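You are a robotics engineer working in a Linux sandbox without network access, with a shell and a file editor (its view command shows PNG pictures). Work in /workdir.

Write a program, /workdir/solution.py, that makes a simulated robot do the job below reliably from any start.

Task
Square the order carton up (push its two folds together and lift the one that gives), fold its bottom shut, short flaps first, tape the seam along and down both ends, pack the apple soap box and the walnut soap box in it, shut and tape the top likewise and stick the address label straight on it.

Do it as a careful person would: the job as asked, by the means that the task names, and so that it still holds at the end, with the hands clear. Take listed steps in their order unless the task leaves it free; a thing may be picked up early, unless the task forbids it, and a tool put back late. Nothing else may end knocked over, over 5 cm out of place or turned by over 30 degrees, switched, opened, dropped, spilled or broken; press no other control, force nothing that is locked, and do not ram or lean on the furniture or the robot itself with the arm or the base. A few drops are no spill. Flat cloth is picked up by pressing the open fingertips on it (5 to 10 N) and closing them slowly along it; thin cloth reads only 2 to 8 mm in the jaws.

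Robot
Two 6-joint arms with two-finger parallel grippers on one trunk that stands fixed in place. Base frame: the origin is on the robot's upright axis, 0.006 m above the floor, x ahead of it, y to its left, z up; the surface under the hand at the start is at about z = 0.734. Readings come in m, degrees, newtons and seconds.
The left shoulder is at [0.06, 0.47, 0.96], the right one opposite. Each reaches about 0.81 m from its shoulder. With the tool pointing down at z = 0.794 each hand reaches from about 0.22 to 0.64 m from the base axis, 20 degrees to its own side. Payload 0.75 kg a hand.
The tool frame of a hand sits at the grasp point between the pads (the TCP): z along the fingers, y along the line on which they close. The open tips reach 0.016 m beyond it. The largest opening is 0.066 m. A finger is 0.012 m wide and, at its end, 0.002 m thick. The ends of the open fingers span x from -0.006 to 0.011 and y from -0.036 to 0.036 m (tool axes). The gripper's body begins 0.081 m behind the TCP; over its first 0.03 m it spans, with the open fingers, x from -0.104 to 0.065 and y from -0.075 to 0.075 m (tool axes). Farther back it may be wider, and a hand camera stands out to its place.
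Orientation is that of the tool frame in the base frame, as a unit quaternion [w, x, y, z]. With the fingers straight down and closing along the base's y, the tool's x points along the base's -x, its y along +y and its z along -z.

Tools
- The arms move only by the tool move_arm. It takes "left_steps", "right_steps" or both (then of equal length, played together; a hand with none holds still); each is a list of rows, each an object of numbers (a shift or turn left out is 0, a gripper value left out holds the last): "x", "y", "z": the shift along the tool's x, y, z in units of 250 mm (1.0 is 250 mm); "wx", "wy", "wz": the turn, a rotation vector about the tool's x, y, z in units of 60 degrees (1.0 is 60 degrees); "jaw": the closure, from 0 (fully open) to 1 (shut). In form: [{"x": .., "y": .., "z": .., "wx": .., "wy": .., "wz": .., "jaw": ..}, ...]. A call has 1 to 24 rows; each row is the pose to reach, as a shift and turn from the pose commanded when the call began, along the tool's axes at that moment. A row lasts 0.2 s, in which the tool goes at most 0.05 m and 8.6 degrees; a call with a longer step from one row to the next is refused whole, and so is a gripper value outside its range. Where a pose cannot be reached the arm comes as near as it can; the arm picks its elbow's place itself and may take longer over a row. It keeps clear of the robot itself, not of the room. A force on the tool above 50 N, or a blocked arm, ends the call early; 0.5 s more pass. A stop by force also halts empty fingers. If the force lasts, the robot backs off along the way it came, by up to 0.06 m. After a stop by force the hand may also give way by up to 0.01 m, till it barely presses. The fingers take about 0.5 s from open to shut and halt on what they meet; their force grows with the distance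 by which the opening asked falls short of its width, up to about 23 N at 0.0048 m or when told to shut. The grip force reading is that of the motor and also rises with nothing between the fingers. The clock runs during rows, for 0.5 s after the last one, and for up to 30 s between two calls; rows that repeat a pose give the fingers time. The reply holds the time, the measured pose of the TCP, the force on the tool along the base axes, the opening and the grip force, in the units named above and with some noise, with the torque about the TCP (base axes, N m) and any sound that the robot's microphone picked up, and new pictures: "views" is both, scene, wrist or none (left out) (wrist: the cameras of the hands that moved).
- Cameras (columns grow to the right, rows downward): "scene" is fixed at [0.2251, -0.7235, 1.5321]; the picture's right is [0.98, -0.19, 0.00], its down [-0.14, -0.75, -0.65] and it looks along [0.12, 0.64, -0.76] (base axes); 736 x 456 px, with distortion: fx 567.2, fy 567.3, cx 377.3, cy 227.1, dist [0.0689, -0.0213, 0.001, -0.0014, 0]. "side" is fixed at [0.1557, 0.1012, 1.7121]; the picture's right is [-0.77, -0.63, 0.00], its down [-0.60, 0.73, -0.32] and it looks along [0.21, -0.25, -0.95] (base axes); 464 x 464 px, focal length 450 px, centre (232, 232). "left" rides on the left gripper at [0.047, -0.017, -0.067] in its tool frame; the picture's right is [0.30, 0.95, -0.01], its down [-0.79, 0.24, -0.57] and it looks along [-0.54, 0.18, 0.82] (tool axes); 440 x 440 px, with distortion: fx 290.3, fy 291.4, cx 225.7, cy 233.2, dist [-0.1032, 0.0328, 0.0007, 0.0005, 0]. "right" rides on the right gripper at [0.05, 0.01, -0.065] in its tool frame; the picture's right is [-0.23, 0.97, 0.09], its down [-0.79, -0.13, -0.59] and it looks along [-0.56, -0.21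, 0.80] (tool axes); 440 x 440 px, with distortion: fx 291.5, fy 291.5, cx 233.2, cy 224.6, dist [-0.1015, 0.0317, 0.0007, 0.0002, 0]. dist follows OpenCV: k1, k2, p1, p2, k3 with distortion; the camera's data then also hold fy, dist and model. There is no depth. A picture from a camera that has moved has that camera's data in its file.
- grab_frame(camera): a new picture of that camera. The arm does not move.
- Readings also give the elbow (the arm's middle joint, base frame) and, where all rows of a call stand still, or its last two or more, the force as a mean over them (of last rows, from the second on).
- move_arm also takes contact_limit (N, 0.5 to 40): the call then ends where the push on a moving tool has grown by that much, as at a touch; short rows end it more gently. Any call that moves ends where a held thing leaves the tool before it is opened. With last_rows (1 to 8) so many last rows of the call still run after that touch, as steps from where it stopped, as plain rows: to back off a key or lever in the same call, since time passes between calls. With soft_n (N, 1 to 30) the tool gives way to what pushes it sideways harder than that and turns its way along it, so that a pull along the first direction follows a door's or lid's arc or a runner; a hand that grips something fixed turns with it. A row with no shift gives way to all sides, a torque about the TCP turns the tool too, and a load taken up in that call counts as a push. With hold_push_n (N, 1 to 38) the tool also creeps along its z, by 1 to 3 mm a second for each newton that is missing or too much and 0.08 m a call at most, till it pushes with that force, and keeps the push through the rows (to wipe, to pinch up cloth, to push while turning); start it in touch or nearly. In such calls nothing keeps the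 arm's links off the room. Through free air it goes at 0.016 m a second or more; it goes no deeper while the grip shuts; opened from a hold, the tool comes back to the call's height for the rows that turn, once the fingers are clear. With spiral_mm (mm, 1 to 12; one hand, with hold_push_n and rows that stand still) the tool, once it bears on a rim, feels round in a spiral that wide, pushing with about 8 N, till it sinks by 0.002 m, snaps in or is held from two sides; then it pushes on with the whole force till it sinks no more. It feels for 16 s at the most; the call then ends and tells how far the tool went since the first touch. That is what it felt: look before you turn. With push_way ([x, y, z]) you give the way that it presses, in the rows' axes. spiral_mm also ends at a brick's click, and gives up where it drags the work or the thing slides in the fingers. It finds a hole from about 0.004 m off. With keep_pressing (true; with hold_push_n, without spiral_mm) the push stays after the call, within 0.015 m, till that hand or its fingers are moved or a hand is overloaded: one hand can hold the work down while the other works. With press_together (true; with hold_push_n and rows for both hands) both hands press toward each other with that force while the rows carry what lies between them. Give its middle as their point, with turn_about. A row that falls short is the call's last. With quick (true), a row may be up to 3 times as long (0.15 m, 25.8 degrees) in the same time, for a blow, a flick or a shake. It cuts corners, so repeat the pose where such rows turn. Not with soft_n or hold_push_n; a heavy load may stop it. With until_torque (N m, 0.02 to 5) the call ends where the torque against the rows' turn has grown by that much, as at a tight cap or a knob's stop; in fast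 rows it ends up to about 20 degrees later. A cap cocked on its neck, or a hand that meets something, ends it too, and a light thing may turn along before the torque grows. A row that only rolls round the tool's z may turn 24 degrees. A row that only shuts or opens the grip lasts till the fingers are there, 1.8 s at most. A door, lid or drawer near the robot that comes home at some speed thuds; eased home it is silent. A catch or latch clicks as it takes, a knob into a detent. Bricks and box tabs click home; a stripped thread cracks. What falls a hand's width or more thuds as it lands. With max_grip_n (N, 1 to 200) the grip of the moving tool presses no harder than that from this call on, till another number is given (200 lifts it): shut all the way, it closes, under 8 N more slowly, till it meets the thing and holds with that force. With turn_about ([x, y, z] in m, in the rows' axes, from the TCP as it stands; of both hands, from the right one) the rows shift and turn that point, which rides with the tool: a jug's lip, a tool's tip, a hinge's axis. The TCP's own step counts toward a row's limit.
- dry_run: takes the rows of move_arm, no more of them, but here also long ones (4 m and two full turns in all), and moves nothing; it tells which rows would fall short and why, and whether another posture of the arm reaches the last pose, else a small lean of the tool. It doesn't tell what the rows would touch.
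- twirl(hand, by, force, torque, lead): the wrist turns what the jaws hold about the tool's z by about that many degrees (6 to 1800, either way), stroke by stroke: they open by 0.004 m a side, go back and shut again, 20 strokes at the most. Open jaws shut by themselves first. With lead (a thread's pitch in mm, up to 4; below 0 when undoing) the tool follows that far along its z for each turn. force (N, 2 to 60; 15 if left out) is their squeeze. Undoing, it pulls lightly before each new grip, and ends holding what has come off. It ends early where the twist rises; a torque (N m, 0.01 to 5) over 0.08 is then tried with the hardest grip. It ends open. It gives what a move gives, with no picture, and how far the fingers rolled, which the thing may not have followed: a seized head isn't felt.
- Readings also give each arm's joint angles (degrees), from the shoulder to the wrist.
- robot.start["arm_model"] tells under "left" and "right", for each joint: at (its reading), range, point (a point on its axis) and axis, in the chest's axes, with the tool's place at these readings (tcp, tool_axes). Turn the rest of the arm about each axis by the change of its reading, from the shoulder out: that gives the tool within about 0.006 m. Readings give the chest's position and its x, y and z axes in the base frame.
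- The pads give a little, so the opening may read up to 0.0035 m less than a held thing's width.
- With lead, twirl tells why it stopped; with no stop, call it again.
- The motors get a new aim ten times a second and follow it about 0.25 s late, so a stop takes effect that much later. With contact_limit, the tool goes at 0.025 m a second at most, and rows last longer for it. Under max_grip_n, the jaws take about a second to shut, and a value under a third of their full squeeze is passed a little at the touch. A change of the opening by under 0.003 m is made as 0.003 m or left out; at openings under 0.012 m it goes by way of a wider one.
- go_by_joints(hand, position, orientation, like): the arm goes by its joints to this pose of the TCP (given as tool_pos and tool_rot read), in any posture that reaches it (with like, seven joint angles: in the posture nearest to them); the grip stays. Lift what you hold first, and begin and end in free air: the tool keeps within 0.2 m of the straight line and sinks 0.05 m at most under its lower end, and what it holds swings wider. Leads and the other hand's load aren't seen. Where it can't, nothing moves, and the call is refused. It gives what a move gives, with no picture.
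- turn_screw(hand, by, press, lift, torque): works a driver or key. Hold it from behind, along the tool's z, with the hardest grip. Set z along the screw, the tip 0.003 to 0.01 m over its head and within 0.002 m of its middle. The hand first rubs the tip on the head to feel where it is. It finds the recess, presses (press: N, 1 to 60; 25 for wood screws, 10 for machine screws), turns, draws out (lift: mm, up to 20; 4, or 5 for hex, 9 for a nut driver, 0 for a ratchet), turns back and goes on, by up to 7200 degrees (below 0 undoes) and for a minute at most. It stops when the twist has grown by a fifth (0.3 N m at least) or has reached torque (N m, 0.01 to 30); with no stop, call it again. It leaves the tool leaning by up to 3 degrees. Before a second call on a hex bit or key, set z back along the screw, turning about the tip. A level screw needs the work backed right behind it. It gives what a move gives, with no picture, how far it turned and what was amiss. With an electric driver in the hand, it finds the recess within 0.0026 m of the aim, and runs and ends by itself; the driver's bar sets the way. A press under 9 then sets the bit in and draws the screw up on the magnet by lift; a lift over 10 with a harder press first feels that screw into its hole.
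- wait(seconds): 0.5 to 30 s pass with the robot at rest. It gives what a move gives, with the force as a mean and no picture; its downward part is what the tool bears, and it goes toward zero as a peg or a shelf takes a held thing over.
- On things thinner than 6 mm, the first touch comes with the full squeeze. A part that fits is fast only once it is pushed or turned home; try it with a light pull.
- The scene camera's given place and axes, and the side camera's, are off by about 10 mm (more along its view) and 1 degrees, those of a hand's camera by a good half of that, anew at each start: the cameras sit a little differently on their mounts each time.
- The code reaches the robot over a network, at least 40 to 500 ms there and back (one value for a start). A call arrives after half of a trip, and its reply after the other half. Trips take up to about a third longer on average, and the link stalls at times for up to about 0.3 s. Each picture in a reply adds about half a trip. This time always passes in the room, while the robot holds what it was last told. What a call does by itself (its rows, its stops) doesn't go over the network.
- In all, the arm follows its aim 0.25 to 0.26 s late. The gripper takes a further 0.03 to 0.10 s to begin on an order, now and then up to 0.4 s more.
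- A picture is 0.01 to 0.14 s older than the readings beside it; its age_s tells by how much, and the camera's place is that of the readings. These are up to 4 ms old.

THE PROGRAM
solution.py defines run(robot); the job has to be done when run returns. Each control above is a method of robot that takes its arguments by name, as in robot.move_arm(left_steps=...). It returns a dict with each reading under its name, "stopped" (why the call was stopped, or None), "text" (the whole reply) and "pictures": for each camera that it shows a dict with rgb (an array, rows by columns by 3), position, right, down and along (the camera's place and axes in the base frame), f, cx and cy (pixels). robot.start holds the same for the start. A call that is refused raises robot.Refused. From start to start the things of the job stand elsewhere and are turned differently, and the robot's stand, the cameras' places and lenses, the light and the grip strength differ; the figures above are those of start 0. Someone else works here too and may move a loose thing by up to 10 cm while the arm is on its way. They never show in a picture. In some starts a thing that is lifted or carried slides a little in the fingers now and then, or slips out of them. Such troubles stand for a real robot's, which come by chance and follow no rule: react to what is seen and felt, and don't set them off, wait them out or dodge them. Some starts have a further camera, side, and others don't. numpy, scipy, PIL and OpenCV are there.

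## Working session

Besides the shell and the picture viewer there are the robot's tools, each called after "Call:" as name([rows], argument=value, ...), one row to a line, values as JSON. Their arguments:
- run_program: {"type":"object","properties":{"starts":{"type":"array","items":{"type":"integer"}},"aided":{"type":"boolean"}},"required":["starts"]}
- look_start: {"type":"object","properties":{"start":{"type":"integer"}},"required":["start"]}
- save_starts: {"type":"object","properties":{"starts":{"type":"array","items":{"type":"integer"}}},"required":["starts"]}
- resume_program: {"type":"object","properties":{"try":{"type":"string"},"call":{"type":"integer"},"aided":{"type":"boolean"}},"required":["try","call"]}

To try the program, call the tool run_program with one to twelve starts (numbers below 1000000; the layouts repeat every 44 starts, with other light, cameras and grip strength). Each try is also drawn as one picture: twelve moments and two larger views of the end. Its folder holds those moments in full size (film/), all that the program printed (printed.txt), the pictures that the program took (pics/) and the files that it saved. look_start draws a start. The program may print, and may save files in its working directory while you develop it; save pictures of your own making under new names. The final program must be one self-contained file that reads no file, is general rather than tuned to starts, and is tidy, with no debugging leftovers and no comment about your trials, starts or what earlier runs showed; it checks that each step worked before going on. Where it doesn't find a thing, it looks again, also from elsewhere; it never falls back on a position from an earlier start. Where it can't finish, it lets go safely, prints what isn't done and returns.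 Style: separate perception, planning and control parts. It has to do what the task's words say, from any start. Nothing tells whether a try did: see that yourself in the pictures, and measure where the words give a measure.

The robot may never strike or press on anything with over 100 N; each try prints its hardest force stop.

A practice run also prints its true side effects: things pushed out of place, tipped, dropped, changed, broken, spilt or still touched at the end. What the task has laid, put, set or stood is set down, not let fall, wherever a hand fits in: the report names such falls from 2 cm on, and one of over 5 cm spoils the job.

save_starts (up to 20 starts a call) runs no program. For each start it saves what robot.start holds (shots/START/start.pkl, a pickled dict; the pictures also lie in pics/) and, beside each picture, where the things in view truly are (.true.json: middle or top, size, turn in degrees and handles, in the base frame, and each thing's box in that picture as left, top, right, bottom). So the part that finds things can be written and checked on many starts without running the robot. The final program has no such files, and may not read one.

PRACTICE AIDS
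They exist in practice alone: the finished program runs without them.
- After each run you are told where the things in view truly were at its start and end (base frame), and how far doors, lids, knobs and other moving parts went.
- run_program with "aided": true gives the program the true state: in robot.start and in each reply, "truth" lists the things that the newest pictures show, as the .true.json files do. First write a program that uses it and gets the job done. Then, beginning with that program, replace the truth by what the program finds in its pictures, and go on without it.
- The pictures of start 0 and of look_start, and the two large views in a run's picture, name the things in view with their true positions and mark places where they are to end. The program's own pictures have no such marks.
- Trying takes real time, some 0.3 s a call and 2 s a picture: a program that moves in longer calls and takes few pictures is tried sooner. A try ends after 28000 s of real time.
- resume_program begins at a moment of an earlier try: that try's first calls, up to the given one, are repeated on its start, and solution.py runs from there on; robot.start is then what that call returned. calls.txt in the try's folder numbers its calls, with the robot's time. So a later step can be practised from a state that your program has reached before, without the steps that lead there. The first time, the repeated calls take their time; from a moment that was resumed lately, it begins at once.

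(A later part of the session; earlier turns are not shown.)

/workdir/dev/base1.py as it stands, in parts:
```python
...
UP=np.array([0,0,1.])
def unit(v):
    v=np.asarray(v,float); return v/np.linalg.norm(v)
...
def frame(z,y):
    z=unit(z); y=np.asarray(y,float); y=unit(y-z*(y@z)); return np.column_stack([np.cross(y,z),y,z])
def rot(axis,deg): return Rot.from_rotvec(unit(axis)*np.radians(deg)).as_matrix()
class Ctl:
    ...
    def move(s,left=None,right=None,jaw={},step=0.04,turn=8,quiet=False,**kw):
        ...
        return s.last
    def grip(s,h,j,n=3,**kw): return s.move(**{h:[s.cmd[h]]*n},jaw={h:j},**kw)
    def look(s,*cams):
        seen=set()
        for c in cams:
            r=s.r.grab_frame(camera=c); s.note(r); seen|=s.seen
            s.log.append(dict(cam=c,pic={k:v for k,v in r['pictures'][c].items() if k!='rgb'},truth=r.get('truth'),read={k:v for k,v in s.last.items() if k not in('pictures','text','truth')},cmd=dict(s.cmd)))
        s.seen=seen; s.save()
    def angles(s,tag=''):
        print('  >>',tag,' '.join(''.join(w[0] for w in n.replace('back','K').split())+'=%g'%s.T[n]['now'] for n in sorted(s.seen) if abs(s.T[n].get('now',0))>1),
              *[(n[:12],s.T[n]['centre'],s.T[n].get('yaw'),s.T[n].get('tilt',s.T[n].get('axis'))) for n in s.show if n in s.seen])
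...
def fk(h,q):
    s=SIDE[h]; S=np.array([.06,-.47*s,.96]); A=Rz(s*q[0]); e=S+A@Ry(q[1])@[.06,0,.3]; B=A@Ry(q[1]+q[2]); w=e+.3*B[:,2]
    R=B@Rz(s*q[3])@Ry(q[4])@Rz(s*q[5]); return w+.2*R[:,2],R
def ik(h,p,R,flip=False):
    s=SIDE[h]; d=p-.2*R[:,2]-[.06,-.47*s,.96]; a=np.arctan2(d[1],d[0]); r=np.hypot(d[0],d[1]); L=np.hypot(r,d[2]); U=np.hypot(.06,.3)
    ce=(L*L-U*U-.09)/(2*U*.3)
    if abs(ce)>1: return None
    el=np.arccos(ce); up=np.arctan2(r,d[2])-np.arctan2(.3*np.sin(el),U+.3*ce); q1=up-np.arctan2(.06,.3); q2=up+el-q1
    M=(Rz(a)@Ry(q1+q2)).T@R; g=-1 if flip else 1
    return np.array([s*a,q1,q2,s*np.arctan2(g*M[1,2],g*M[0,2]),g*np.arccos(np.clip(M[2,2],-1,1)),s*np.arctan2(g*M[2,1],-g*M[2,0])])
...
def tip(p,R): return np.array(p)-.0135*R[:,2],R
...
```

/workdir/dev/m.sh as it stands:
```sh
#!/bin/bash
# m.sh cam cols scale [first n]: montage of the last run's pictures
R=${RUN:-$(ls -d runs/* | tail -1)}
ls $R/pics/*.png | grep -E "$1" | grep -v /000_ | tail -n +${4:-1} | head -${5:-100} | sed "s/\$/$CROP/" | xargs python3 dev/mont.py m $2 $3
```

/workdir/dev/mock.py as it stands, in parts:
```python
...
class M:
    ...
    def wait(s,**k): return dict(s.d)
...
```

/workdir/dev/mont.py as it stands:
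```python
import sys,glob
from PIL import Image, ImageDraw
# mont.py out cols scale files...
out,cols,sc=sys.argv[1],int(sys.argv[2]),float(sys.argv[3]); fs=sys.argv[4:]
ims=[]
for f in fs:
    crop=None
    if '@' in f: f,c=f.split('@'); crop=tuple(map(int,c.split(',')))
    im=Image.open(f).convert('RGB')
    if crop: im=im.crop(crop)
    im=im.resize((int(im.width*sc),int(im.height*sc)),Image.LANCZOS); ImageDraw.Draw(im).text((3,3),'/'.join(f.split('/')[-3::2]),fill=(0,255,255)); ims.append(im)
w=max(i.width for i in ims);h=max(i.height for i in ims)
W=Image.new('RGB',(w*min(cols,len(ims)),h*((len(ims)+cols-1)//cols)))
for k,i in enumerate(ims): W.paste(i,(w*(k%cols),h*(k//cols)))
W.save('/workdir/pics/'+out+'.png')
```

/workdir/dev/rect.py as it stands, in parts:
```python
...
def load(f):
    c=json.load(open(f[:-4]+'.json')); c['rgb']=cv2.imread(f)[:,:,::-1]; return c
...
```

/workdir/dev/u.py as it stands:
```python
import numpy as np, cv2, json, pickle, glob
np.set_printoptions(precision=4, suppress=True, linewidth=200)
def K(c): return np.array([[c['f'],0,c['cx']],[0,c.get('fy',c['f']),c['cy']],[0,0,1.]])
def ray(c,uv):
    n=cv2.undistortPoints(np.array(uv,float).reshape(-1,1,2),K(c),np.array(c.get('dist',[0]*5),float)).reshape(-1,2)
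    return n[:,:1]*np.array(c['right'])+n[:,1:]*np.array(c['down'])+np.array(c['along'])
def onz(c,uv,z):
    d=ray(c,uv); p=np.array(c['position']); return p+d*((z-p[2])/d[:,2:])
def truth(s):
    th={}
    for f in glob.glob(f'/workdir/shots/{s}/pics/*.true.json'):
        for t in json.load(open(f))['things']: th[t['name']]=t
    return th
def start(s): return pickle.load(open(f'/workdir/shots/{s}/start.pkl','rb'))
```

Call:
resume_program(try="032_start3", call=175, aided=true)

```text
start 3: the program ran to its end; ended at 271 s after 40 calls; force stops 1, the hardest at 57 N; side effects: order box back bottom is still touched; order box front bottom is still touched; picture: runs/033_start3/film.png
truly, at the start (base frame, m): order carton middle [0.403, -0.085, 0.739], turned -82.0 degrees; apple soap box middle [0.366, 0.352, 0.752], turned -157.0 degrees; order carton inside top [0.359, -0.091, 0.816], turned -82.0 degrees; walnut soap box middle [0.364, 0.217, 0.752], turned 119.0 degrees; address label middle [0.533, 0.14, 0.813], turned -75.0 degrees; order carton left bottom flap middle [0.314, -0.062, 0.746], turned to 0.0 degrees (shut 90.0, open 0.0); order carton left wall middle [0.398, -0.05, 0.746], turned to 2.0 degrees (shut 90.0, open 0.0); order carton front bottom flap middle [0.316, -0.098, 0.739], turned to 0.0 degrees (shut 90.0, open 0.0); order carton left top flap middle [0.482, -0.038, 0.746], turned to 0.0 degrees (shut 90.0, open 0.0); order carton front top flap middle [0.491, -0.072, 0.739], turned to 0.0 degrees (shut 90.0, open 0.0); order carton back bottom flap middle [0.337, -0.246, 0.748], turned to 0.0 degrees (shut 90.0, open 0.0); order carton back wall middle [0.425, -0.233, 0.748], turned to 178.0 degrees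 (shut 90.0, open 0.0); label feeder middle [0.558, 0.146, 0.775], turned -75.0 degrees; order carton right bottom flap middle [0.346, -0.28, 0.742], turned to -0.0 degrees (shut 90.0, open 0.0); order carton right wall middle [0.43, -0.268, 0.742], turned to 2.0 degrees (shut 90.0, open 0.0); order carton back top flap middle [0.513, -0.22, 0.748], turned to 0.0 degrees (shut 90.0, open 0.0)
truly, at the end (base frame, m): order carton middle [0.27, -0.165, 0.909], turned -66.0 degrees; apple soap box middle [0.366, 0.352, 0.752], turned -157.0 degrees; order carton inside top [0.342, -0.134, 0.952], turned -66.0 degrees; walnut soap box middle [0.364, 0.233, 0.752], turned 117.0 degrees; address label middle [0.533, 0.14, 0.813], turned -75.0 degrees; order carton front bottom flap middle [0.277, -0.163, 0.997], turned to 7.4 degrees (shut 90.0, open 0.0); order carton back bottom flap middle [0.411, -0.108, 0.994], turned to 6.4 degrees (shut 90.0, open 0.0); order carton left bottom flap middle [0.312, -0.067, 0.962], turned to 78.4 degrees (shut 90.0, open 0.0); order carton back wall middle [0.412, -0.106, 0.905], turned to 91.3 degrees (shut 90.0, open 0.0); order carton right bottom flap middle [0.374, -0.204, 0.961], turned to 76.7 degrees (shut 90.0, open 0.0); order carton left wall middle [0.297, -0.033, 0.909], turned to 88.7 degrees (shut 90.0, open 0.0); order carton right wall middle [0.386, -0.238, 0.905], turned to 88.7 degrees (shut 90.0, open 0.0); order carton front top flap middle [0.268, -0.164, 0.82], turned to 1.0 degrees (shut 90.0, open 0.0); order carton back top flap middle [0.407, -0.107, 0.816], turned to 4.1 degrees (shut 90.0, open 0.0); order carton left top flap middle [0.294, -0.033, 0.824], turned to 0.2 degrees (shut 90.0, open 0.0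); order carton right top flap middle [0.383, -0.237, 0.821], turned to 0.5 degrees (shut 90.0, open 0.0)
truly, parts that move: order carton left bottom flap turns from 90 (shut) to 0 (open) degrees: 0 at the start, 0 to 130.5 on the way, 78.4 at the end; order carton left wall turns from 90 (shut) to 0 (open) degrees: 2 at the start, 2 to 89.6 on the way, 88.7 at the end; order carton front bottom flap turns from 90 (shut) to 0 (open) degrees: 0 at the start, -1.5 to 14.4 on the way, 7.4 at the end; order carton left top flap turns from 90 (shut) to 0 (open) degrees: 0 at the start, 0 to 0.2 on the way, 0.2 at the end; order carton front top flap turns from 90 (shut) to 0 (open) degrees: 0 at the start, -12.3 to 1 on the way, 1 at the end; order carton back bottom flap turns from 90 (shut) to 0 (open) degrees: 0 at the start, -1.4 to 11.2 on the way, 6.4 at the end; order carton back wall turns from 90 (shut) to 0 (open) degrees: 178 at the start, 90.4 to 178 on the way, 91.3 at the end; order carton right bottom flap turns from 90 (shut) to 0 (open) degrees: -0 at the start, -0 to 127.1 on the way, 76.7 at the end
 r at [ 0.361 -0.193  0.893] err [-0.  6.  8.] [ 0.6 -0.3  0.5] F [-0.5, 1.1, 16.3] gap 0.0291 t 238.5  
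  >> waited Ktf=2.4 Kw=93.2 fbf=-1.5 ftf=-1.2 lbf=128.9 lw=86.8 rbf=127.1 rw=86.8
  >>  Ktf=1.2 Kw=91.7 fbf=-1.4 lbf=78.4 lw=88.3 rbf=76.6 rw=88.3
  >>  Ktf=1.2 Kw=91.7 fbf=-1.4 lbf=78.4 lw=88.3 rbf=76.6 rw=88.3
  >> 20 Kbf=4.5 Ktf=3.4 Kw=91.1 fbf=8.7 ftf=-1.9 lbf=78.6 lw=88.9 rbf=76.6 rw=88.9
  >> 35 Kbf=10.5 Ktf=7.9 Kw=90.4 fbf=13.2 ftf=-6.2 lbf=78.9 lw=89.6 rbf=76.6 rw=89.6
  >> 50 Kbf=10.8 Ktf=15.1 Kw=90.4 fbf=13.6 ftf=-10.2 lbf=79.2 lw=89.6 rbf=76.8 rw=89.6
 l at [ 0.408 -0.062  0.96 ] err [76. 35. 17.] [-1.6 -3.5  7.2] F [14.4, 5.9, 13.3] gap 0.0335 t 265.7  
 r at [ 0.299 -0.111  0.981] err [-6. 12. 30.] [ 3.2 -1.9  1.8] F [-14.2, -9.6, 45.9] gap 0.0325 t 265.7  
  >> 70 Kbf=11.2 Ktf=19.2 Kw=90.4 fbf=14.4 ftf=-12.3 lbf=79.5 lw=89.6 rbf=77.1 rw=89.6
TEXT stops so far: 1, the hardest at 57 N
TEXT stopped in row 2 (right hand): the force on the tool passed its limit at 57 N (the readings are from after the stop); the commanded pose is now the measured one
 l at [ 0.416 -0.057  0.961] err [0. 0. 0.] [0. 0. 0.] F [0.7, 1.5, 1.4] gap 0.0325 t 267.0 stopped in row 2 (right hand): the force on the tool passed its limit at 57 N (the readings are from after the stop); the commanded pose is now the measured one 
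 r at [ 0.295 -0.11   0.98 ] err [0. 0. 0.] [0. 0. 0.] F [-3.8, -3.6, 0.0] gap 0.0332 t 267.0 stopped in row 2 (right hand): the force on the tool passed its limit at 57 N (the readings are from after the stop); the commanded pose is now the measured one 
  >> 90 Kbf=3.4 Ktf=10 Kw=91.6 fbf=5.8 lbf=78.6 lw=88.4 rbf=76.6 rw=88.4
TEXT stops so far: 1, the hardest at 57 N
  >>  Kbf=6.5 Ktf=4.1 Kw=91.3 fbf=7.4 lbf=78.4 lw=88.7 rbf=76.7 rw=88.7
```

```bash
cd /workdir
sed -n 176,192p runs/033_start3/calls.txt; cat >> dev/base1.py <<'E'
def boxframe(c):
    s=unit(np.cross(c.T['front bottom flap']['axis'],UP)); t=s*np.sign(s@(np.array(c.T['back bottom flap']['pivot'])-c.T['front bottom flap']['pivot']))
    return (np.array(c.T['back bottom flap']['pivot'])+c.T['front bottom flap']['pivot'])/2,np.cross(UP,t),t
def fork(c,stops,ins=.036,lam=50,depth=.011):
    o,s,t=boxframe(c); E=dict(left=1,right=-1); l=np.radians(lam)
    def at(h,rho,ti,z,g):
        e=E[h]; n=t*e; R=frame(-s*e*np.sin(l)-UP*np.cos(l),t*e); A=rot(np.cross(UP,n),rho)
        P=o+s*e*(.112-ins)+n*(ti-.077)+UP*z
        return tip(P-A@n*g/2,A@R)
    c.move(**{h:at(h,0,.022,.095,.044) for h in E},jaw=dict(left=.33,right=.33),quiet=True)
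    c.move(**{h:[at(h,0,.022,z,.044) for z in(.03,-depth)] for h in E},step=.015); c.look('left','right','scene'); c.angles('in')
    c.move(**{h:[at(h,0,.010,-depth,.02)]*3 for h in E},jaw=dict(left=.7,right=.7),quiet=True); r0=0
    for r1 in stops:
        c.move(**{h:[at(h,r,np.interp(r,[0,30],[.01,.004]),-depth,.02) for r in np.linspace(r0,r1,6)[1:]] for h in E}); r0=r1; c.look('left','right','scene'); c.angles(r1)
    c.r.wait(seconds=8)
    c.move(**{h:(c.cmd[h][0]+s*E[h]*.04-c.cmd[h][1][:,2]*.03,None) for h in E},step=.01,quiet=True); c.look('left','right','scene'); c.angles('out')
E
cat dev/base1.py - > solution.py <<'E'
def run(robot):
    c=Ctl(robot); zt=.737; c.show=[]; c.look('left','right','scene')
    o,s,t=boxframe(c)
    c.move(left=(c.cmd['left'][0]+s*.05,None),right=(c.cmd['right'][0]-s*.05,None),quiet=True)
    fork(c,(30,50,68))
    o,s,t=boxframe(c)
    R=frame(-s*.6-UP,t); P=o+s*.07
    c.move(left=[(c.cmd['left'][0]+UP*.06,None),tip(P+UP*.09,R)],right=(c.cmd['right'][0]+UP*.05-s*.03,None),jaw=dict(left=0),quiet=True); c.look('left','right','scene'); c.angles('over')
E
python3 dev/mock.py 033 7 2>&1| tail -8 | cut -c1-200
```

```text
176 236.9 s grab_frame
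177 237.0 s grab_frame
178 237.1 s grab_frame
179 238.5 s move_arm
180 249.1 s wait
181 249.2 s grab_frame
182 249.3 s grab_frame
183 252.1 s move_arm
184 252.2 s grab_frame
185 252.3 s grab_frame
186 252.4 s grab_frame
187 256.6 s move_arm
188 258.8 s move_arm
189 258.8 s grab_frame
190 259.0 s grab_frame
191 259.1 s grab_frame
192 260.9 s move_arm
    ~~~~^^^^^^^^^^^^^^
  File "/workdir/solution.py", line 173, in fork
    c.move(**{h:[at(h,r,np.interp(r,[0,30],[.01,.004]),-depth,.02) for r in np.linspace(r0,r1,6)[1:]] for h in E}); r0=r1; c.look('left','right','scene'); c.angles(r1)
    ~~~~~~^^^^^^^^^^^^^^^^^^^^^^^^^^^^^^^^^^^^^^^^^^^^^^^^^^^^^^^^^^^^^^^^^^^^^^^^^^^^^^^^^^^^^^^^^^^^^^^^^^^^^^^^
  File "/workdir/solution.py", line 56, in move
    if (q<LIM[:,0]).any() or (q>LIM[:,1]).any(): raise RuntimeError(f'{h} joint limit at {k}/{N} {p} {np.degrees(q)}')
                                                 ^^^^^^^^^^^^^^^^^^^^^^^^^^^^^^^^^^^^^^^^^^^^^^^^^^^^^^^^^^^^^^^^^^^^^
RuntimeError: right joint limit at 3/5 [ 0.4402 -0.1879  0.9172] [  16.2214   20.718   114.4759   85.4315   55.666  -181.7793]
```

```bash
cd /workdir && python3 - <<'E'
s=open('dev/base1.py').read()
s=s.replace("    def grip(s,h,j,n=3,**kw)","""    def q(s,h): return np.radians(np.delete(s.last[h+'_joint angles'],2))
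    def jmove(s,h,*qs,**kw):
        q0=s.q(h); W=[]
        for q in qs:
            n=int(np.ceil(np.degrees(np.linalg.norm(q-q0))/6)); W+=[fk(h,q0+(q-q0)*k/n) for k in range(1,n+1)]; q0=q
        print('jmove',len(W),'lowest',min(p[2] for p,R in W).round(3)); s.move(**{h:W},step=.048,turn=8.4,**kw); print('  q err',np.degrees(s.q(h)-q0).round(0))
    def grip(s,h,j,n=3,**kw)""")
s=s.replace("    c.move(**{h:at(h,0,.022,.095,.044) for h in E},jaw","""    q1=ik('right',*at('right',0,.022,.12,.044),True); q0=c.q('right'); qa=np.r_[np.radians([-10,-10,110]),q1[3],.6,q1[5]]; qb=qa.copy(); qb[4]=-.6
    c.jmove('right',qa,qb,q1)
    c.move(**{h:at(h,0,.022,.095,.044) for h in E},jaw""")
open('dev/base1.py','w').write(s)
t=open('solution.py').read(); open('solution.py','w').write(s+t[t.index('def run(robot)'):])
E
sed -i 's/^with contextlib.redirect_stdout(io.StringIO()): S\[.run.\](M())/o=io.StringIO()\ntry:\n    with contextlib.redirect_stdout(o): S["run"](M())\nfinally: print("\\n".join(l for l in o.getvalue().split("\\n") if l.startswith(("jmove","M:"))))/' dev/mock.py
python3 dev/mock.py 033 7 2>&1| tail -8 | cut -c1-200
```

```text
    ~~~~~~~^^^^^^^^^^^^^^^^^^
  File "/workdir/solution.py", line 82, in jmove
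    print('jmove',len(W),'lowest',min(p[2] for p,R in W).round(3)); s.move(**{h:W},step=.048,turn=8.4,**kw); print('  q err',np.degrees(s.q(h)-q0).round(0))
                                                                    ~~~~~~^^^^^^^^^^^^^^^^^^^^^^^^^^^^^^^^^
  File "/workdir/solution.py", line 56, in move
    if (q<LIM[:,0]).any() or (q>LIM[:,1]).any(): raise RuntimeError(f'{h} joint limit at {k}/{N} {p} {np.degrees(q)}')
                                                 ^^^^^^^^^^^^^^^^^^^^^^^^^^^^^^^^^^^^^^^^^^^^^^^^^^^^^^^^^^^^^^^^^^^^^
RuntimeError: right joint limit at 37/58 [ 0.5518 -0.5567  1.179 ] [ -10.      -10.      110.     -208.8093    0.      164.8164]
```

```bash
cd /workdir && sed -i 's/qb\[4\]=-.6$/qb[4]=-.7/' dev/base1.py solution.py; python3 dev/mock.py 033 7 2>&1| tail -8 | cut -c1-200
```

```text
jmove 58 lowest 0.999
mock ok
```

Call:
resume_program(try="033_start3", call=183, aided=true)

```text
start 3: the program ran to its end; ended at 294 s after 34 calls; force stops 0; side effects: none; picture: runs/034_start3/film.png
truly, at the start (base frame, m): order carton middle [0.403, -0.085, 0.739], turned -82.0 degrees; apple soap box middle [0.366, 0.352, 0.752], turned -157.0 degrees; order carton inside top [0.359, -0.091, 0.816], turned -82.0 degrees; walnut soap box middle [0.364, 0.217, 0.752], turned 119.0 degrees; address label middle [0.533, 0.14, 0.813], turned -75.0 degrees; order carton left bottom flap middle [0.314, -0.062, 0.746], turned to 0.0 degrees (shut 90.0, open 0.0); order carton left wall middle [0.398, -0.05, 0.746], turned to 2.0 degrees (shut 90.0, open 0.0); order carton front bottom flap middle [0.316, -0.098, 0.739], turned to 0.0 degrees (shut 90.0, open 0.0); order carton left top flap middle [0.482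, -0.038, 0.746], turned to 0.0 degrees (shut 90.0, open 0.0); order carton front top flap middle [0.491, -0.072, 0.739], turned to 0.0 degrees (shut 90.0, open 0.0); order carton back bottom flap middle [0.337, -0.246, 0.748], turned to 0.0 degrees (shut 90.0, open 0.0); order carton back wall middle [0.425, -0.233, 0.748], turned to 178.0 degrees (shut 90.0, open 0.0); label feeder middle [0.558, 0.146, 0.775], turned -75.0 degrees; order carton right bottom flap middle [0.346, -0.28, 0.742], turned to -0.0 degrees (shut 90.0, open 0.0); order carton right wall middle [0.43, -0.268, 0.742], turned to 2.0 degrees (shut 90.0, open 0.0); order carton back top flap middle [0.513, -0.22, 0.748], turned to 0.0 degrees (shut 90.0, open 0.0)
truly, at the end (base frame, m): order carton middle [0.25, -0.158, 0.864], turned -64.0 degrees; apple soap box middle [0.366, 0.352, 0.752], turned -157.0 degrees; order carton inside top [0.319, -0.124, 0.909], turned -64.0 degrees; walnut soap box middle [0.364, 0.233, 0.752], turned 117.0 degrees; address label middle [0.533, 0.14, 0.813], turned -75.0 degrees; order carton left bottom flap middle [0.286, -0.059, 0.918], turned to 78.4 degrees (shut 90.0, open 0.0); order carton back bottom flap middle [0.384, -0.095, 0.952], turned to 8.7 degrees (shut 90.0, open 0.0); order carton front bottom flap middle [0.249, -0.158, 0.953], turned to -1.3 degrees (shut 90.0, open 0.0); order carton left wall middle [0.27, -0.025, 0.864], turned to 88.8 degrees (shut 90.0, open 0.0); order carton right bottom flap middle [0.353, -0.191, 0.918], turned to 79.5 degrees (shut 90.0, open 0.0); order carton right wall middle [0.369, -0.225, 0.864], turned to 88.8 degrees (shut 90.0, open 0.0); order carton back wall middle [0.389, -0.093, 0.864], turned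 to 91.2 degrees (shut 90.0, open 0.0); order carton right top flap middle [0.369, -0.225, 0.779], turned to 0.3 degrees (shut 90.0, open 0.0); order carton left top flap middle [0.27, -0.025, 0.779], turned to 0.1 degrees (shut 90.0, open 0.0); order carton back top flap middle [0.388, -0.093, 0.775], turned to 1.5 degrees (shut 90.0, open 0.0); order carton front top flap middle [0.25, -0.158, 0.775], turned to 0.2 degrees (shut 90.0, open 0.0)
truly, parts that move: order carton left bottom flap turns from 90 (shut) to 0 (open) degrees: 0 at the start, 0 to 129.5 on the way, 78.4 at the end; order carton left wall turns from 90 (shut) to 0 (open) degrees: 2 at the start, 2 to 88.8 on the way, 88.8 at the end; order carton front bottom flap turns from 90 (shut) to 0 (open) degrees: 0 at the start, -1.6 to 0 on the way, -1.3 at the end; order carton left top flap turns from 90 (shut) to 0 (open) degrees: 0 at the start, 0 to 0.1 on the way, 0.1 at the end; order carton front top flap turns from 90 (shut) to 0 (open) degrees: 0 at the start, -1.4 to 1.1 on the way, 0.2 at the end; order carton back bottom flap turns from 90 (shut) to 0 (open) degrees: 0 at the start, -1.2 to 22.4 on the way, 8.7 at the end; order carton back wall turns from 90 (shut) to 0 (open) degrees: 178 at the start, 91.2 to 178 on the way, 91.2 at the end; order carton right bottom flap turns from 90 (shut) to 0 (open) degrees: -0 at the start, -0 to 127.1 on the way, 79.5 at the end
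jmove 58 lowest 1.001
 r at [ 0.443 -0.189  1.037] err [-0. -3. -6.] [-0.6  0.9 -0.5] F [-7.0, -2.4, -1.4] gap 0.0301 t 266.9  
  q err [-0.  0.  1. -0.  0.  0.]
 l at [ 0.234 -0.092  0.914] err [3. 0. 1.] [-0.1 -0.2  0.3] F [0.3, -2.3, 4.3] gap 0.0446 t 272.2  
 r at [ 0.444 -0.188  0.92 ] err [ 1. -2.  8.] [ 0.   0.6 -0.6] F [0.9, -2.7, 11.9] gap 0.0443 t 272.2  
  >> in Ktf=1.5 Kw=92.6 fbf=-1.6 lbf=115.4 lw=87.4 rbf=76.9 rw=87.4
 l at [ 0.239 -0.092  0.918] err [7. 1. 1.] [ 0.1 -0.9  0.6] F [1.5, 0.5, 4.7] gap 0.0195 t 275.8  
 r at [ 0.442 -0.183  0.921] err [-1.  4.  4.] [ 0.5  2.6 -0.8] F [1.0, 0.4, 11.3] gap 0.0201 t 275.8  
  >> 30 Kbf=7.7 Ktf=11.4 Kw=92.6 fbf=-1.4 ftf=-1.4 lbf=102.9 lw=87.4 rbf=87.8 rw=87.4
 l at [ 0.241 -0.091  0.924] err [ 5. -0.  7.] [-0.4 -0.6  0.6] F [0.7, 0.6, 9.1] gap 0.0186 t 277.7  
 r at [ 0.436 -0.182  0.92 ] err [-4.  7.  3.] [ 1.5  5.8 -1.5] F [0.6, 1.2, 11.4] gap 0.0201 t 277.7  
  >> 50 Kbf=22.4 Ktf=11.9 Kw=92.6 fbf=-1.4 ftf=-1.4 lbf=91.3 lw=87.4 rbf=98.7 rw=87.4
TEXT stops so far: 1
TEXT stopped in row 5 (right hand): the arm was blocked; the commanded pose is now the measured one
 l at [ 0.237 -0.091  0.926] err [0. 0. 0.] [0. 0. 0.] F [-1.7, 2.2, 1.5] gap 0.0186 t 279.7 stopped in row 5 (right hand): the arm was blocked; the commanded pose is now the measured one 
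 r at [ 0.436 -0.191  0.915] err [0. 0. 0.] [0. 0. 0.] F [1.8, -2.3, -5.2] gap 0.0192 t 279.7 stopped in row 5 (right hand): the arm was blocked; the commanded pose is now the measured one 
  >> 68 Kbf=8.7 Kw=91.5 fbf=-1.3 ftf=1.1 lbf=85.8 lw=88.5 rbf=81.6 rw=88.5
TEXT stops so far: 1
  >> out Kbf=8.7 Kw=91.2 fbf=-1.3 lbf=78.4 lw=88.8 rbf=79.7 rw=88.8
TEXT stops so far: 1
  >> over Kbf=8.7 Ktf=1.5 Kw=91.2 fbf=-1.3 lbf=78.4 lw=88.8 rbf=79.5 rw=88.8
```

```bash
cd /workdir && ls runs/034_start3/pics/*.png | tr '\n' ' ' | sed 's/runs.034_start3.pics.//g'; dev/m.sh 'left|right' 4 0.85 3 6
```

```text
228_left.png 229_right.png 230_scene.png 238_left.png 239_right.png 240_scene.png 243_left.png 244_right.png 245_scene.png 247_left.png 248_right.png 249_scene.png 251_left.png 252_right.png 253_scene.png 256_left.png 257_right.png 258_scene.png 260_left.png 261_right.png 262_scene.png 
```

View /workdir/pics/m.png

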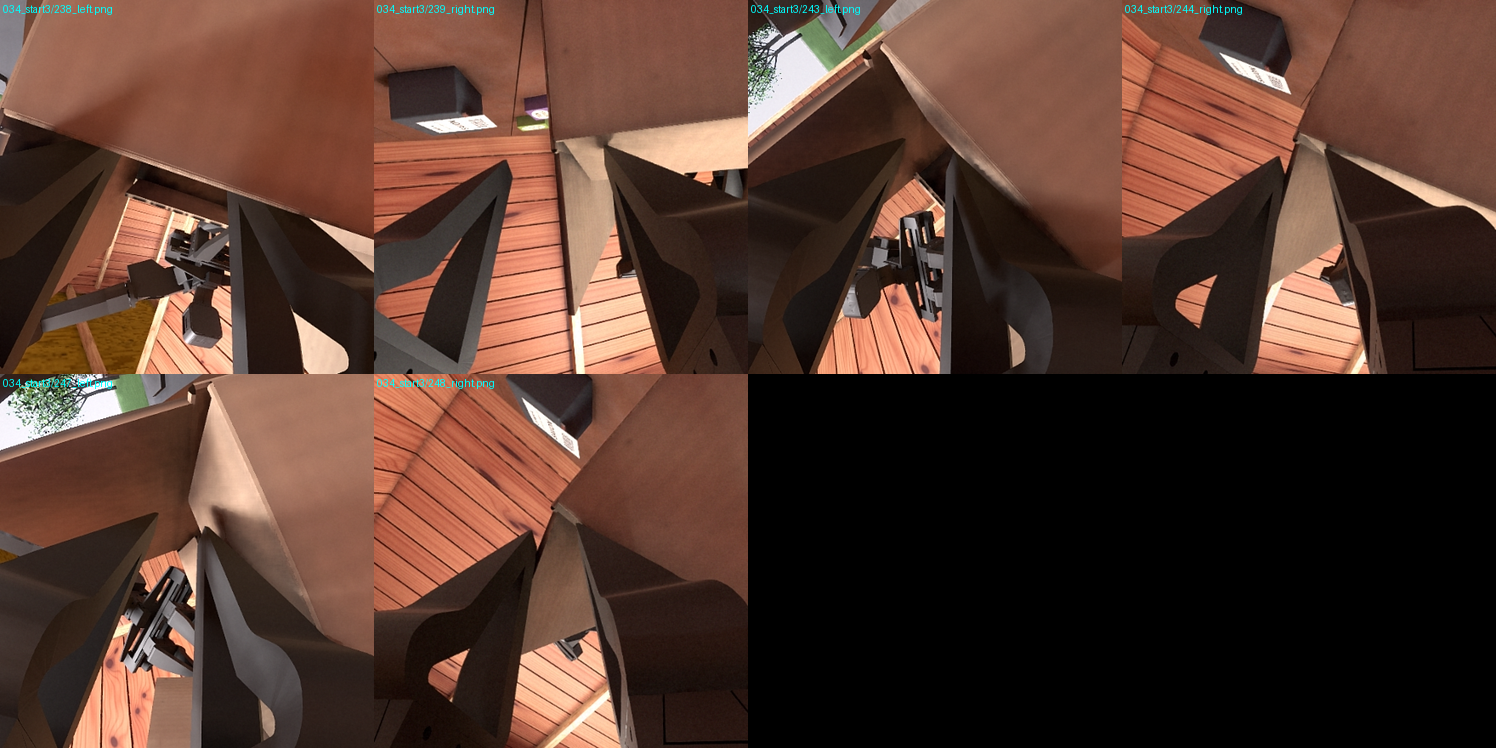

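```bash
cd /workdir && cat dev/rect.py; python3 - <<'E'
import pickle,numpy as np
L=pickle.load(open('/workdir/runs/034_start3/log.pkl','rb'))
for i in (2,3,5):
    l=L[i]; print(i,l['cam'],l['read']['clock'],l['read']['left_tool_pos'],l['read']['right_tool_pos'],l['pic'])
    if l['cam']=='scene':
      for t in l['truth']:
        if 'bottom' in t['name'] or t['name']=='order carton': print('   ',{k:v for k,v in t.items() if k in('name','centre','pivot','axis','now','yaw','size')})
E
```

```text
import sys; sys.path.insert(0,'/workdir/dev')
from u import *
def load(f):
    c=json.load(open(f[:-4]+'.json')); c['rgb']=cv2.imread(f)[:,:,::-1]; return c
def proj(c,P):
    P=np.asarray(P,float); sh=P.shape[:-1]; d=P.reshape(-1,3)-np.array(c['position']); X=np.stack([d@c['right'],d@c['down'],d@c['along']],1)
    x=X[:,0]/X[:,2]; y=X[:,1]/X[:,2]; k1,k2,p1,p2,k3=c.get('dist',[0]*5); r=x*x+y*y; g=1+k1*r+k2*r*r+k3*r**3
    u=c['f']*(x*g+2*p1*x*y+p2*(r+2*x*x))+c['cx']; v=c.get('fy',c['f'])*(y*g+p1*(r+2*y*y)+2*p2*x*y)+c['cy']
    u[X[:,2]<=0]=-1e4
    return np.stack([u,v],1).reshape(*sh,2)
def rect(c,o,ex,ey,xr,yr,res):
    xs=np.arange(xr[0],xr[1],res); ys=np.arange(yr[1],yr[0],-res)
    P=np.array(o)+xs[None,:,None]*np.array(ex)+ys[:,None,None]*np.array(ey); uv=proj(c,P).astype(np.float32)
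    im=cv2.remap(np.ascontiguousarray(c['rgb']),uv[...,0],uv[...,1],cv2.INTER_CUBIC)
    for x in np.arange(np.ceil(xr[0]/.02),xr[1]/.02)*.02:
        i=int(round((x-xr[0])/res)); im[::4,min(i,im.shape[1]-1)]=(0,255,255); cv2.putText(im,'%d'%round(x*1e3),(i+1,10),0,.35,(255,255,255))
    for y in np.arange(np.ceil(yr[0]/.02),yr[1]/.02)*.02:
        i=int(round((yr[1]-y)/res)); im[min(i,im.shape[0]-1),::4]=(0,255,255); cv2.putText(im,'%d'%round(y*1e3),(0,i-1),0,.35,(255,255,255))
    return im
def out(n,im): cv2.imwrite('/workdir/pics/'+n+'.png',im[:,:,::-1])
2 scene 252.1 [0.3068, -0.065, 1.0047] [0.3759, -0.2204, 1.014] {'position': array([ 0.425 , -0.5857,  1.5897]), 'right': array([ 0.9949, -0.1012,  0.    ]), 'down': array([-0.0825, -0.8113, -0.5788]), 'along': array([ 0.0586,  0.5758, -0.8155]), 'f': 470.9, 'cx': 373.5, 'cy': 234.8, 'fy': 471.3, 'dist': array([ 0.0669, -0.0341,  0.0005,  0.0014,  0.    ]), 'model': 'radial', 'age_s': 0.125}
    {'name': 'order carton', 'centre': [0.267, -0.169, 0.864], 'size': [0.22, 0.101, 0.004], 'yaw': -66.0}
    {'name': 'order carton left bottom flap', 'centre': [0.306, -0.072, 0.918], 'axis': [0.92, 0.38, 0.0], 'pivot': [0.292, -0.037, 0.911], 'now': 78.4}
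    {'name': 'order carton right bottom flap', 'centre': [0.369, -0.207, 0.92], 'axis': [-0.92, -0.38, 0.0], 'pivot': [0.383, -0.242, 0.911], 'now': 76.6}
    {'name': 'order carton back bottom flap', 'centre': [0.408, -0.11, 0.953], 'axis': [0.41, -0.91, 0.0], 'pivot': [0.408, -0.11, 0.915], 'now': 0.6}
    {'name': 'order carton front bottom flap', 'centre': [0.266, -0.17, 0.953], 'axis': [-0.41, 0.91, 0.0], 'pivot': [0.267, -0.169, 0.915], 'now': -1.4}
3 left 272.2 [0.2345, -0.092, 0.9141] [0.4437, -0.1882, 0.9205] {'position': array([ 0.1938, -0.0241,  0.9201]), 'right': array([ 0.8258,  0.5123, -0.2356]), 'down': array([0.2198, 0.0924, 0.9712]), 'along': array([ 0.5194, -0.8538, -0.0363]), 'f': 286.2, 'cx': 217.2, 'cy': 216.1, 'fy': 285.8, 'dist': array([-0.0592,  0.0058, -0.0012, -0.0004,  0.    ]), 'model': 'radial', 'age_s': 0.13}
5 scene 272.2 [0.2345, -0.092, 0.9141] [0.4437, -0.1882, 0.9205] {'position': array([ 0.425 , -0.5857,  1.5897]), 'right': array([ 0.9949, -0.1012,  0.    ]), 'down': array([-0.0825, -0.8113, -0.5788]), 'along': array([ 0.0586,  0.5758, -0.8155]), 'f': 470.9, 'cx': 373.5, 'cy': 234.8, 'fy': 471.3, 'dist': array([ 0.0669, -0.0341,  0.0005,  0.0014,  0.    ]), 'model': 'radial', 'age_s': 0.118}
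    {'name': 'order carton', 'centre': [0.255, -0.174, 0.864], 'size': [0.22, 0.101, 0.004], 'yaw': -56.0}
    {'name': 'order carton left bottom flap', 'centre': [0.277, -0.071, 0.894], 'axis': [0.86, 0.51, 0.0], 'pivot': [0.259, -0.041, 0.911], 'now': 115.4}
    {'name': 'order carton right bottom flap', 'centre': [0.363, -0.196, 0.919], 'axis': [-0.86, -0.51, 0.0], 'pivot': [0.382, -0.228, 0.911], 'now': 76.9}
    {'name': 'order carton front bottom flap', 'centre': [0.254, -0.175, 0.953], 'axis': [-0.55, 0.83, 0.0], 'pivot': [0.255, -0.174, 0.915], 'now': -1.6}
    {'name': 'order carton back bottom flap', 'centre': [0.386, -0.095, 0.953], 'axis': [0.55, -0.83, 0.0], 'pivot': [0.387, -0.095, 0.915], 'now': 0.4}
```

```bash
cd /workdir && python3 - <<'E'
s=open('dev/base1.py').read()
s=s.replace("at('right',0,.022,.12,.044),True)","at('right',0,.022,.15,.044),True)")
s=s.replace("""    c.move(**{h:at(h,0,.022,.095,.044) for h in E},jaw=dict(left=.33,right=.33),quiet=True)
""","""    c.move(**{h:at(h,0,.022,.15,.044) for h in E},jaw=dict(left=.33,right=.33),quiet=True); c.look('left','right','scene'); c.angles('above'); print(o,s); o,s,t=boxframe(c); print(o,s)
    c.move(**{h:at(h,0,.022,.10,.044) for h in E},quiet=True)
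""")
open('dev/base1.py','w').write(s)
t=open('solution.py').read(); open('solution.py','w').write(s+t[t.index('def run(robot)'):].replace("+s*.05,None),right=(c.cmd['right'][0]-s*.05,None)","+s*.12+UP*.06,None),right=(c.cmd['right'][0]-s*.09+UP*.05,None)").replace("c.show=[]","c.show=['order carton']"))
E
python3 dev/mock.py 033 7 2>&1| tail -8 | cut -c1-200
```

```text
jmove 60 lowest 1.041
mock ok
```

Call:
resume_program(try="033_start3", call=183, aided=true)

```text
start 3: the program ran to its end; ended at 296 s after 38 calls; force stops 1, the hardest at 69 N; side effects: none; picture: runs/035_start3/film.png
truly, at the start (base frame, m): order carton middle [0.403, -0.085, 0.739], turned -82.0 degrees; apple soap box middle [0.366, 0.352, 0.752], turned -157.0 degrees; order carton inside top [0.359, -0.091, 0.816], turned -82.0 degrees; walnut soap box middle [0.364, 0.217, 0.752], turned 119.0 degrees; address label middle [0.533, 0.14, 0.813], turned -75.0 degrees; order carton left bottom flap middle [0.314, -0.062, 0.746], turned to 0.0 degrees (shut 90.0, open 0.0); order carton left wall middle [0.398, -0.05, 0.746], turned to 2.0 degrees (shut 90.0, open 0.0); order carton front bottom flap middle [0.316, -0.098, 0.739], turned to 0.0 degrees (shut 90.0, open 0.0); order carton left top flap middle [0.482, -0.038, 0.746], turned to 0.0 degrees (shut 90.0, open 0.0); order carton front top flap middle [0.491, -0.072, 0.739], turned to 0.0 degrees (shut 90.0, open 0.0); order carton back bottom flap middle [0.337, -0.246, 0.748], turned to 0.0 degrees (shut 90.0, open 0.0); order carton back wall middle [0.425, -0.233, 0.748], turned to 178.0 degrees (shut 90.0, open 0.0); label feeder middle [0.558, 0.146, 0.775], turned -75.0 degrees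; order carton right bottom flap middle [0.346, -0.28, 0.742], turned to -0.0 degrees (shut 90.0, open 0.0); order carton right wall middle [0.43, -0.268, 0.742], turned to 2.0 degrees (shut 90.0, open 0.0); order carton back top flap middle [0.513, -0.22, 0.748], turned to 0.0 degrees (shut 90.0, open 0.0)
truly, at the end (base frame, m): order carton middle [0.266, -0.13, 0.864], turned -87.0 degrees; apple soap box middle [0.366, 0.352, 0.752], turned -157.0 degrees; order carton inside top [0.343, -0.125, 0.909], turned -87.0 degrees; walnut soap box middle [0.364, 0.233, 0.752], turned 117.0 degrees; address label middle [0.533, 0.14, 0.813], turned -75.0 degrees; order carton right bottom flap middle [0.349, -0.202, 0.912], turned to 87.6 degrees (shut 90.0, open 0.0); order carton back bottom flap middle [0.411, -0.128, 0.952], turned to 13.2 degrees (shut 90.0, open 0.0); order carton left bottom flap middle [0.337, -0.055, 0.912], turned to 87.7 degrees (shut 90.0, open 0.0); order carton front bottom flap middle [0.275, -0.129, 0.952], turned to 14.1 degrees (shut 90.0, open 0.0); order carton right wall middle [0.349, -0.24, 0.864], turned to 87.5 degrees (shut 90.0, open 0.0); order carton left wall middle [0.337, -0.017, 0.864], turned to 87.5 degrees (shut 90.0, open 0.0); order carton back wall middle [0.42, -0.127, 0.864], turned to 92.5 degrees (shut 90.0, open 0.0); order carton right top flap middle [0.349, -0.24, 0.779], turned to 0.2 degrees (shut 90.0, open 0.0); order carton back top flap middle [0.419, -0.127, 0.775], turned to 1.0 degrees (shut 90.0, open 0.0); order carton left top flap middle [0.337, -0.017, 0.779], turned to 0.0 degrees (shut 90.0, open 0.0); order carton front top flap middle [0.266, -0.13, 0.775], turned to 0.5 degrees (shut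 90.0, open 0.0)
truly, parts that move: order carton left bottom flap turns from 90 (shut) to 0 (open) degrees: 0 at the start, 0 to 145 on the way, 87.7 at the end; order carton left wall turns from 90 (shut) to 0 (open) degrees: 2 at the start, 2 to 89.8 on the way, 87.5 at the end; order carton front bottom flap turns from 90 (shut) to 0 (open) degrees: 0 at the start, -1.4 to 32.1 on the way, 14.1 at the end; order carton left top flap turns from 90 (shut) to 0 (open) degrees: 0 at the start, 0 to 0 on the way, 0 at the end; order carton front top flap turns from 90 (shut) to 0 (open) degrees: 0 at the start, -1.5 to 0.5 on the way, 0.5 at the end; order carton back bottom flap turns from 90 (shut) to 0 (open) degrees: 0 at the start, 0 to 30 on the way, 13.2 at the end; order carton back wall turns from 90 (shut) to 0 (open) degrees: 178 at the start, 90.2 to 178 on the way, 92.5 at the end; order carton right bottom flap turns from 90 (shut) to 0 (open) degrees: -0 at the start, -0 to 137.1 on the way, 87.6 at the end
at [ 0.434 -0.183  0.923] err [0. 0. 0.] [0. 0. 0.] F [-1.1, -1.1, 7.0] gap 0.0198 t 281.0 stopped in row 5 (left hand): the held thing left the tool; the commanded pose is now the measured one 
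  >> 50 Kbf=28.9 Ktf=4.6 Kw=90.5 fbf=31.3 ftf=-1.5 lbf=107.3 lw=89.5 rbf=106.3 rw=89.5 ('order carton', [0.278, -0.159, 0.864], -70.0, 90)
TEXT stops so far: 1, the hardest at 69 N
TEXT stopped in row 4 (right hand): the force on the tool passed its limit at 69 N (the readings are from after the stop); the commanded pose is now the measured one
 l at [ 0.249 -0.085  0.923] err [0. 0. 0.] [0. 0. 0.] F [-1.6, 0.8, 7.4] gap 0.0195 t 282.7 stopped in row 4 (right hand): the force on the tool passed its limit at 69 N (the readings are from after the stop); the commanded pose is now the measured one 
 r at [ 0.431 -0.185  0.924] err [0. 0. 0.] [0. 0. 0.] F [-3.0, -0.9, 8.2] gap 0.0201 t 282.7 stopped in row 4 (right hand): the force on the tool passed its limit at 69 N (the readings are from after the stop); the commanded pose is now the measured one 
  >> 68 Kbf=29.9 Ktf=3.9 Kw=90.2 fbf=32 lbf=143.8 lw=89.8 rbf=136.2 rw=89.8 ('order carton', [0.276, -0.158, 0.864], -71.0, 90)
TEXT stops so far: 2, the hardest at 69 N
TEXT stopped in row 7 (right hand): the arm was blocked; the commanded pose is now the measured one
 l at [ 0.257 -0.025  0.938] err [0. 0. 0.] [0. 0. 0.] F [-1.8, 2.1, 0.0] gap 0.0205 t 293.9 stopped in row 7 (right hand): the arm was blocked; the commanded pose is now the measured one 
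 r at [ 0.399 -0.192  0.928] err [0. 0. 0.] [0. 0. 0.] F [0.2, 0.6, -0.3] gap 0.0205 t 293.9 stopped in row 7 (right hand): the arm was blocked; the commanded pose is now the measured one 
  >> out Kbf=16.5 Ktf=1.2 Kw=92.7 fbf=17.9 lbf=104.5 lw=87.3 rbf=105.5 rw=87.3 ('order carton', [0.261, -0.102, 0.875], -89.0, 92)
TEXT stops so far: 2, the hardest at 69 N
TEXT stopped in row 4 (right hand): the held thing left the tool; the commanded pose is now the measured one
 l at [ 0.269 -0.024  0.994] err [0. 0. 0.] [0. 0. 0.] F [-0.2, -0.7, 0.1] gap 0.066 t 296.1 stopped in row 4 (right hand): the held thing left the tool; the commanded pose is now the measured one 
 r at [ 0.398 -0.223  0.97 ] err [0. 0. 0.] [0. 0. 0.] F [-2.2, 0.5, 0.0] gap 0.0195 t 296.1 stopped in row 4 (right hand): the held thing left the tool; the commanded pose is now the measured one 
  >> over Kbf=13.2 Kw=92.5 fbf=14.1 lbf=87.7 lw=87.5 rbf=87.6 rw=87.5 ('order carton', [0.266, -0.13, 0.864], -87.0, 90)
```

```bash
cd /workdir && head -c 1500 runs/035_start3/printed.txt; dev/m.sh 'left|right' 4 0.85 5 8
```

```text
jmove 60 lowest 1.048
 r at [ 0.442 -0.189  1.066] err [-1. -2. -8.] [-0.6  1.  -0.3] F [-8.0, -2.3, -1.9] gap 0.0301 t 267.6  
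  q err [-0.  0.  1. -0.  0. -0.]
  >> above Ktf=1.2 Kw=91.7 fbf=-1.4 lbf=78.4 lw=88.3 rbf=76.6 rw=88.3 ('order carton', [0.267, -0.169, 0.864], -66.0, 90)
[ 0.3375 -0.1395  0.915 ] [-0.4108  0.9117  0.    ]
[ 0.3375 -0.1395  0.915 ] [-0.4108  0.9117  0.    ]
 l at [ 0.233 -0.094  0.915] err [ 1. -1.  2.] [ 0.1 -0.7 -0.3] F [-0.5, -1.5, 6.0] gap 0.0446 t 274.3  
 r at [ 0.443 -0.188  0.913] err [-0. -1.  1.] [-0.3  0.3  0.1] F [2.0, 0.7, 5.4] gap 0.044 t 274.3  
  >> in Ktf=1.2 Kw=92.2 fbf=-1.4 lbf=117.9 lw=87.8 rbf=101.5 rw=87.8 ('order carton', [0.266, -0.168, 0.864], -66.0, 90)
 l at [ 0.239 -0.091  0.919] err [8. 2. 2.] [-0.  -2.6 -0.5] F [0.9, 1.3, 6.9] gap 0.0205 t 278.4  
 r at [ 0.44  -0.183  0.917] err [-4.  3.  0.] [ 0.2  2.5 -0.6] F [-2.0, -1.4, 10.4] gap 0.0198 t 278.4  
  >> 30 Kbf=11.6 Ktf=3.4 Kw=91.9 fbf=14.2 lbf=100.4 lw=88.1 rbf=99.1 rw=88.1 ('order carton', [0.274, -0.16, 0.864], -68.0, 90)
TEXT stopped in row 5 (left hand): the held thing left the tool; the commanded pose is now the measured one
 l at [ 0.249 -0.087  0.924] err [0. 0. 0.] [0. 0. 0.] F [-1.1, 1.5, 4.9] gap 0.0198 t 281.0 stopped in row 5 (left hand): the held thing left the tool; the commanded pose is now the measured one 
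 r at [ 0.434 -0.183  0.923] err [0. 0. 0.] [0. 0. 0.] F [-1.1, -1.1, 7.0] gap 0.0198 t 281.0 stopped in row 5 (left hand): the held thing left t
```

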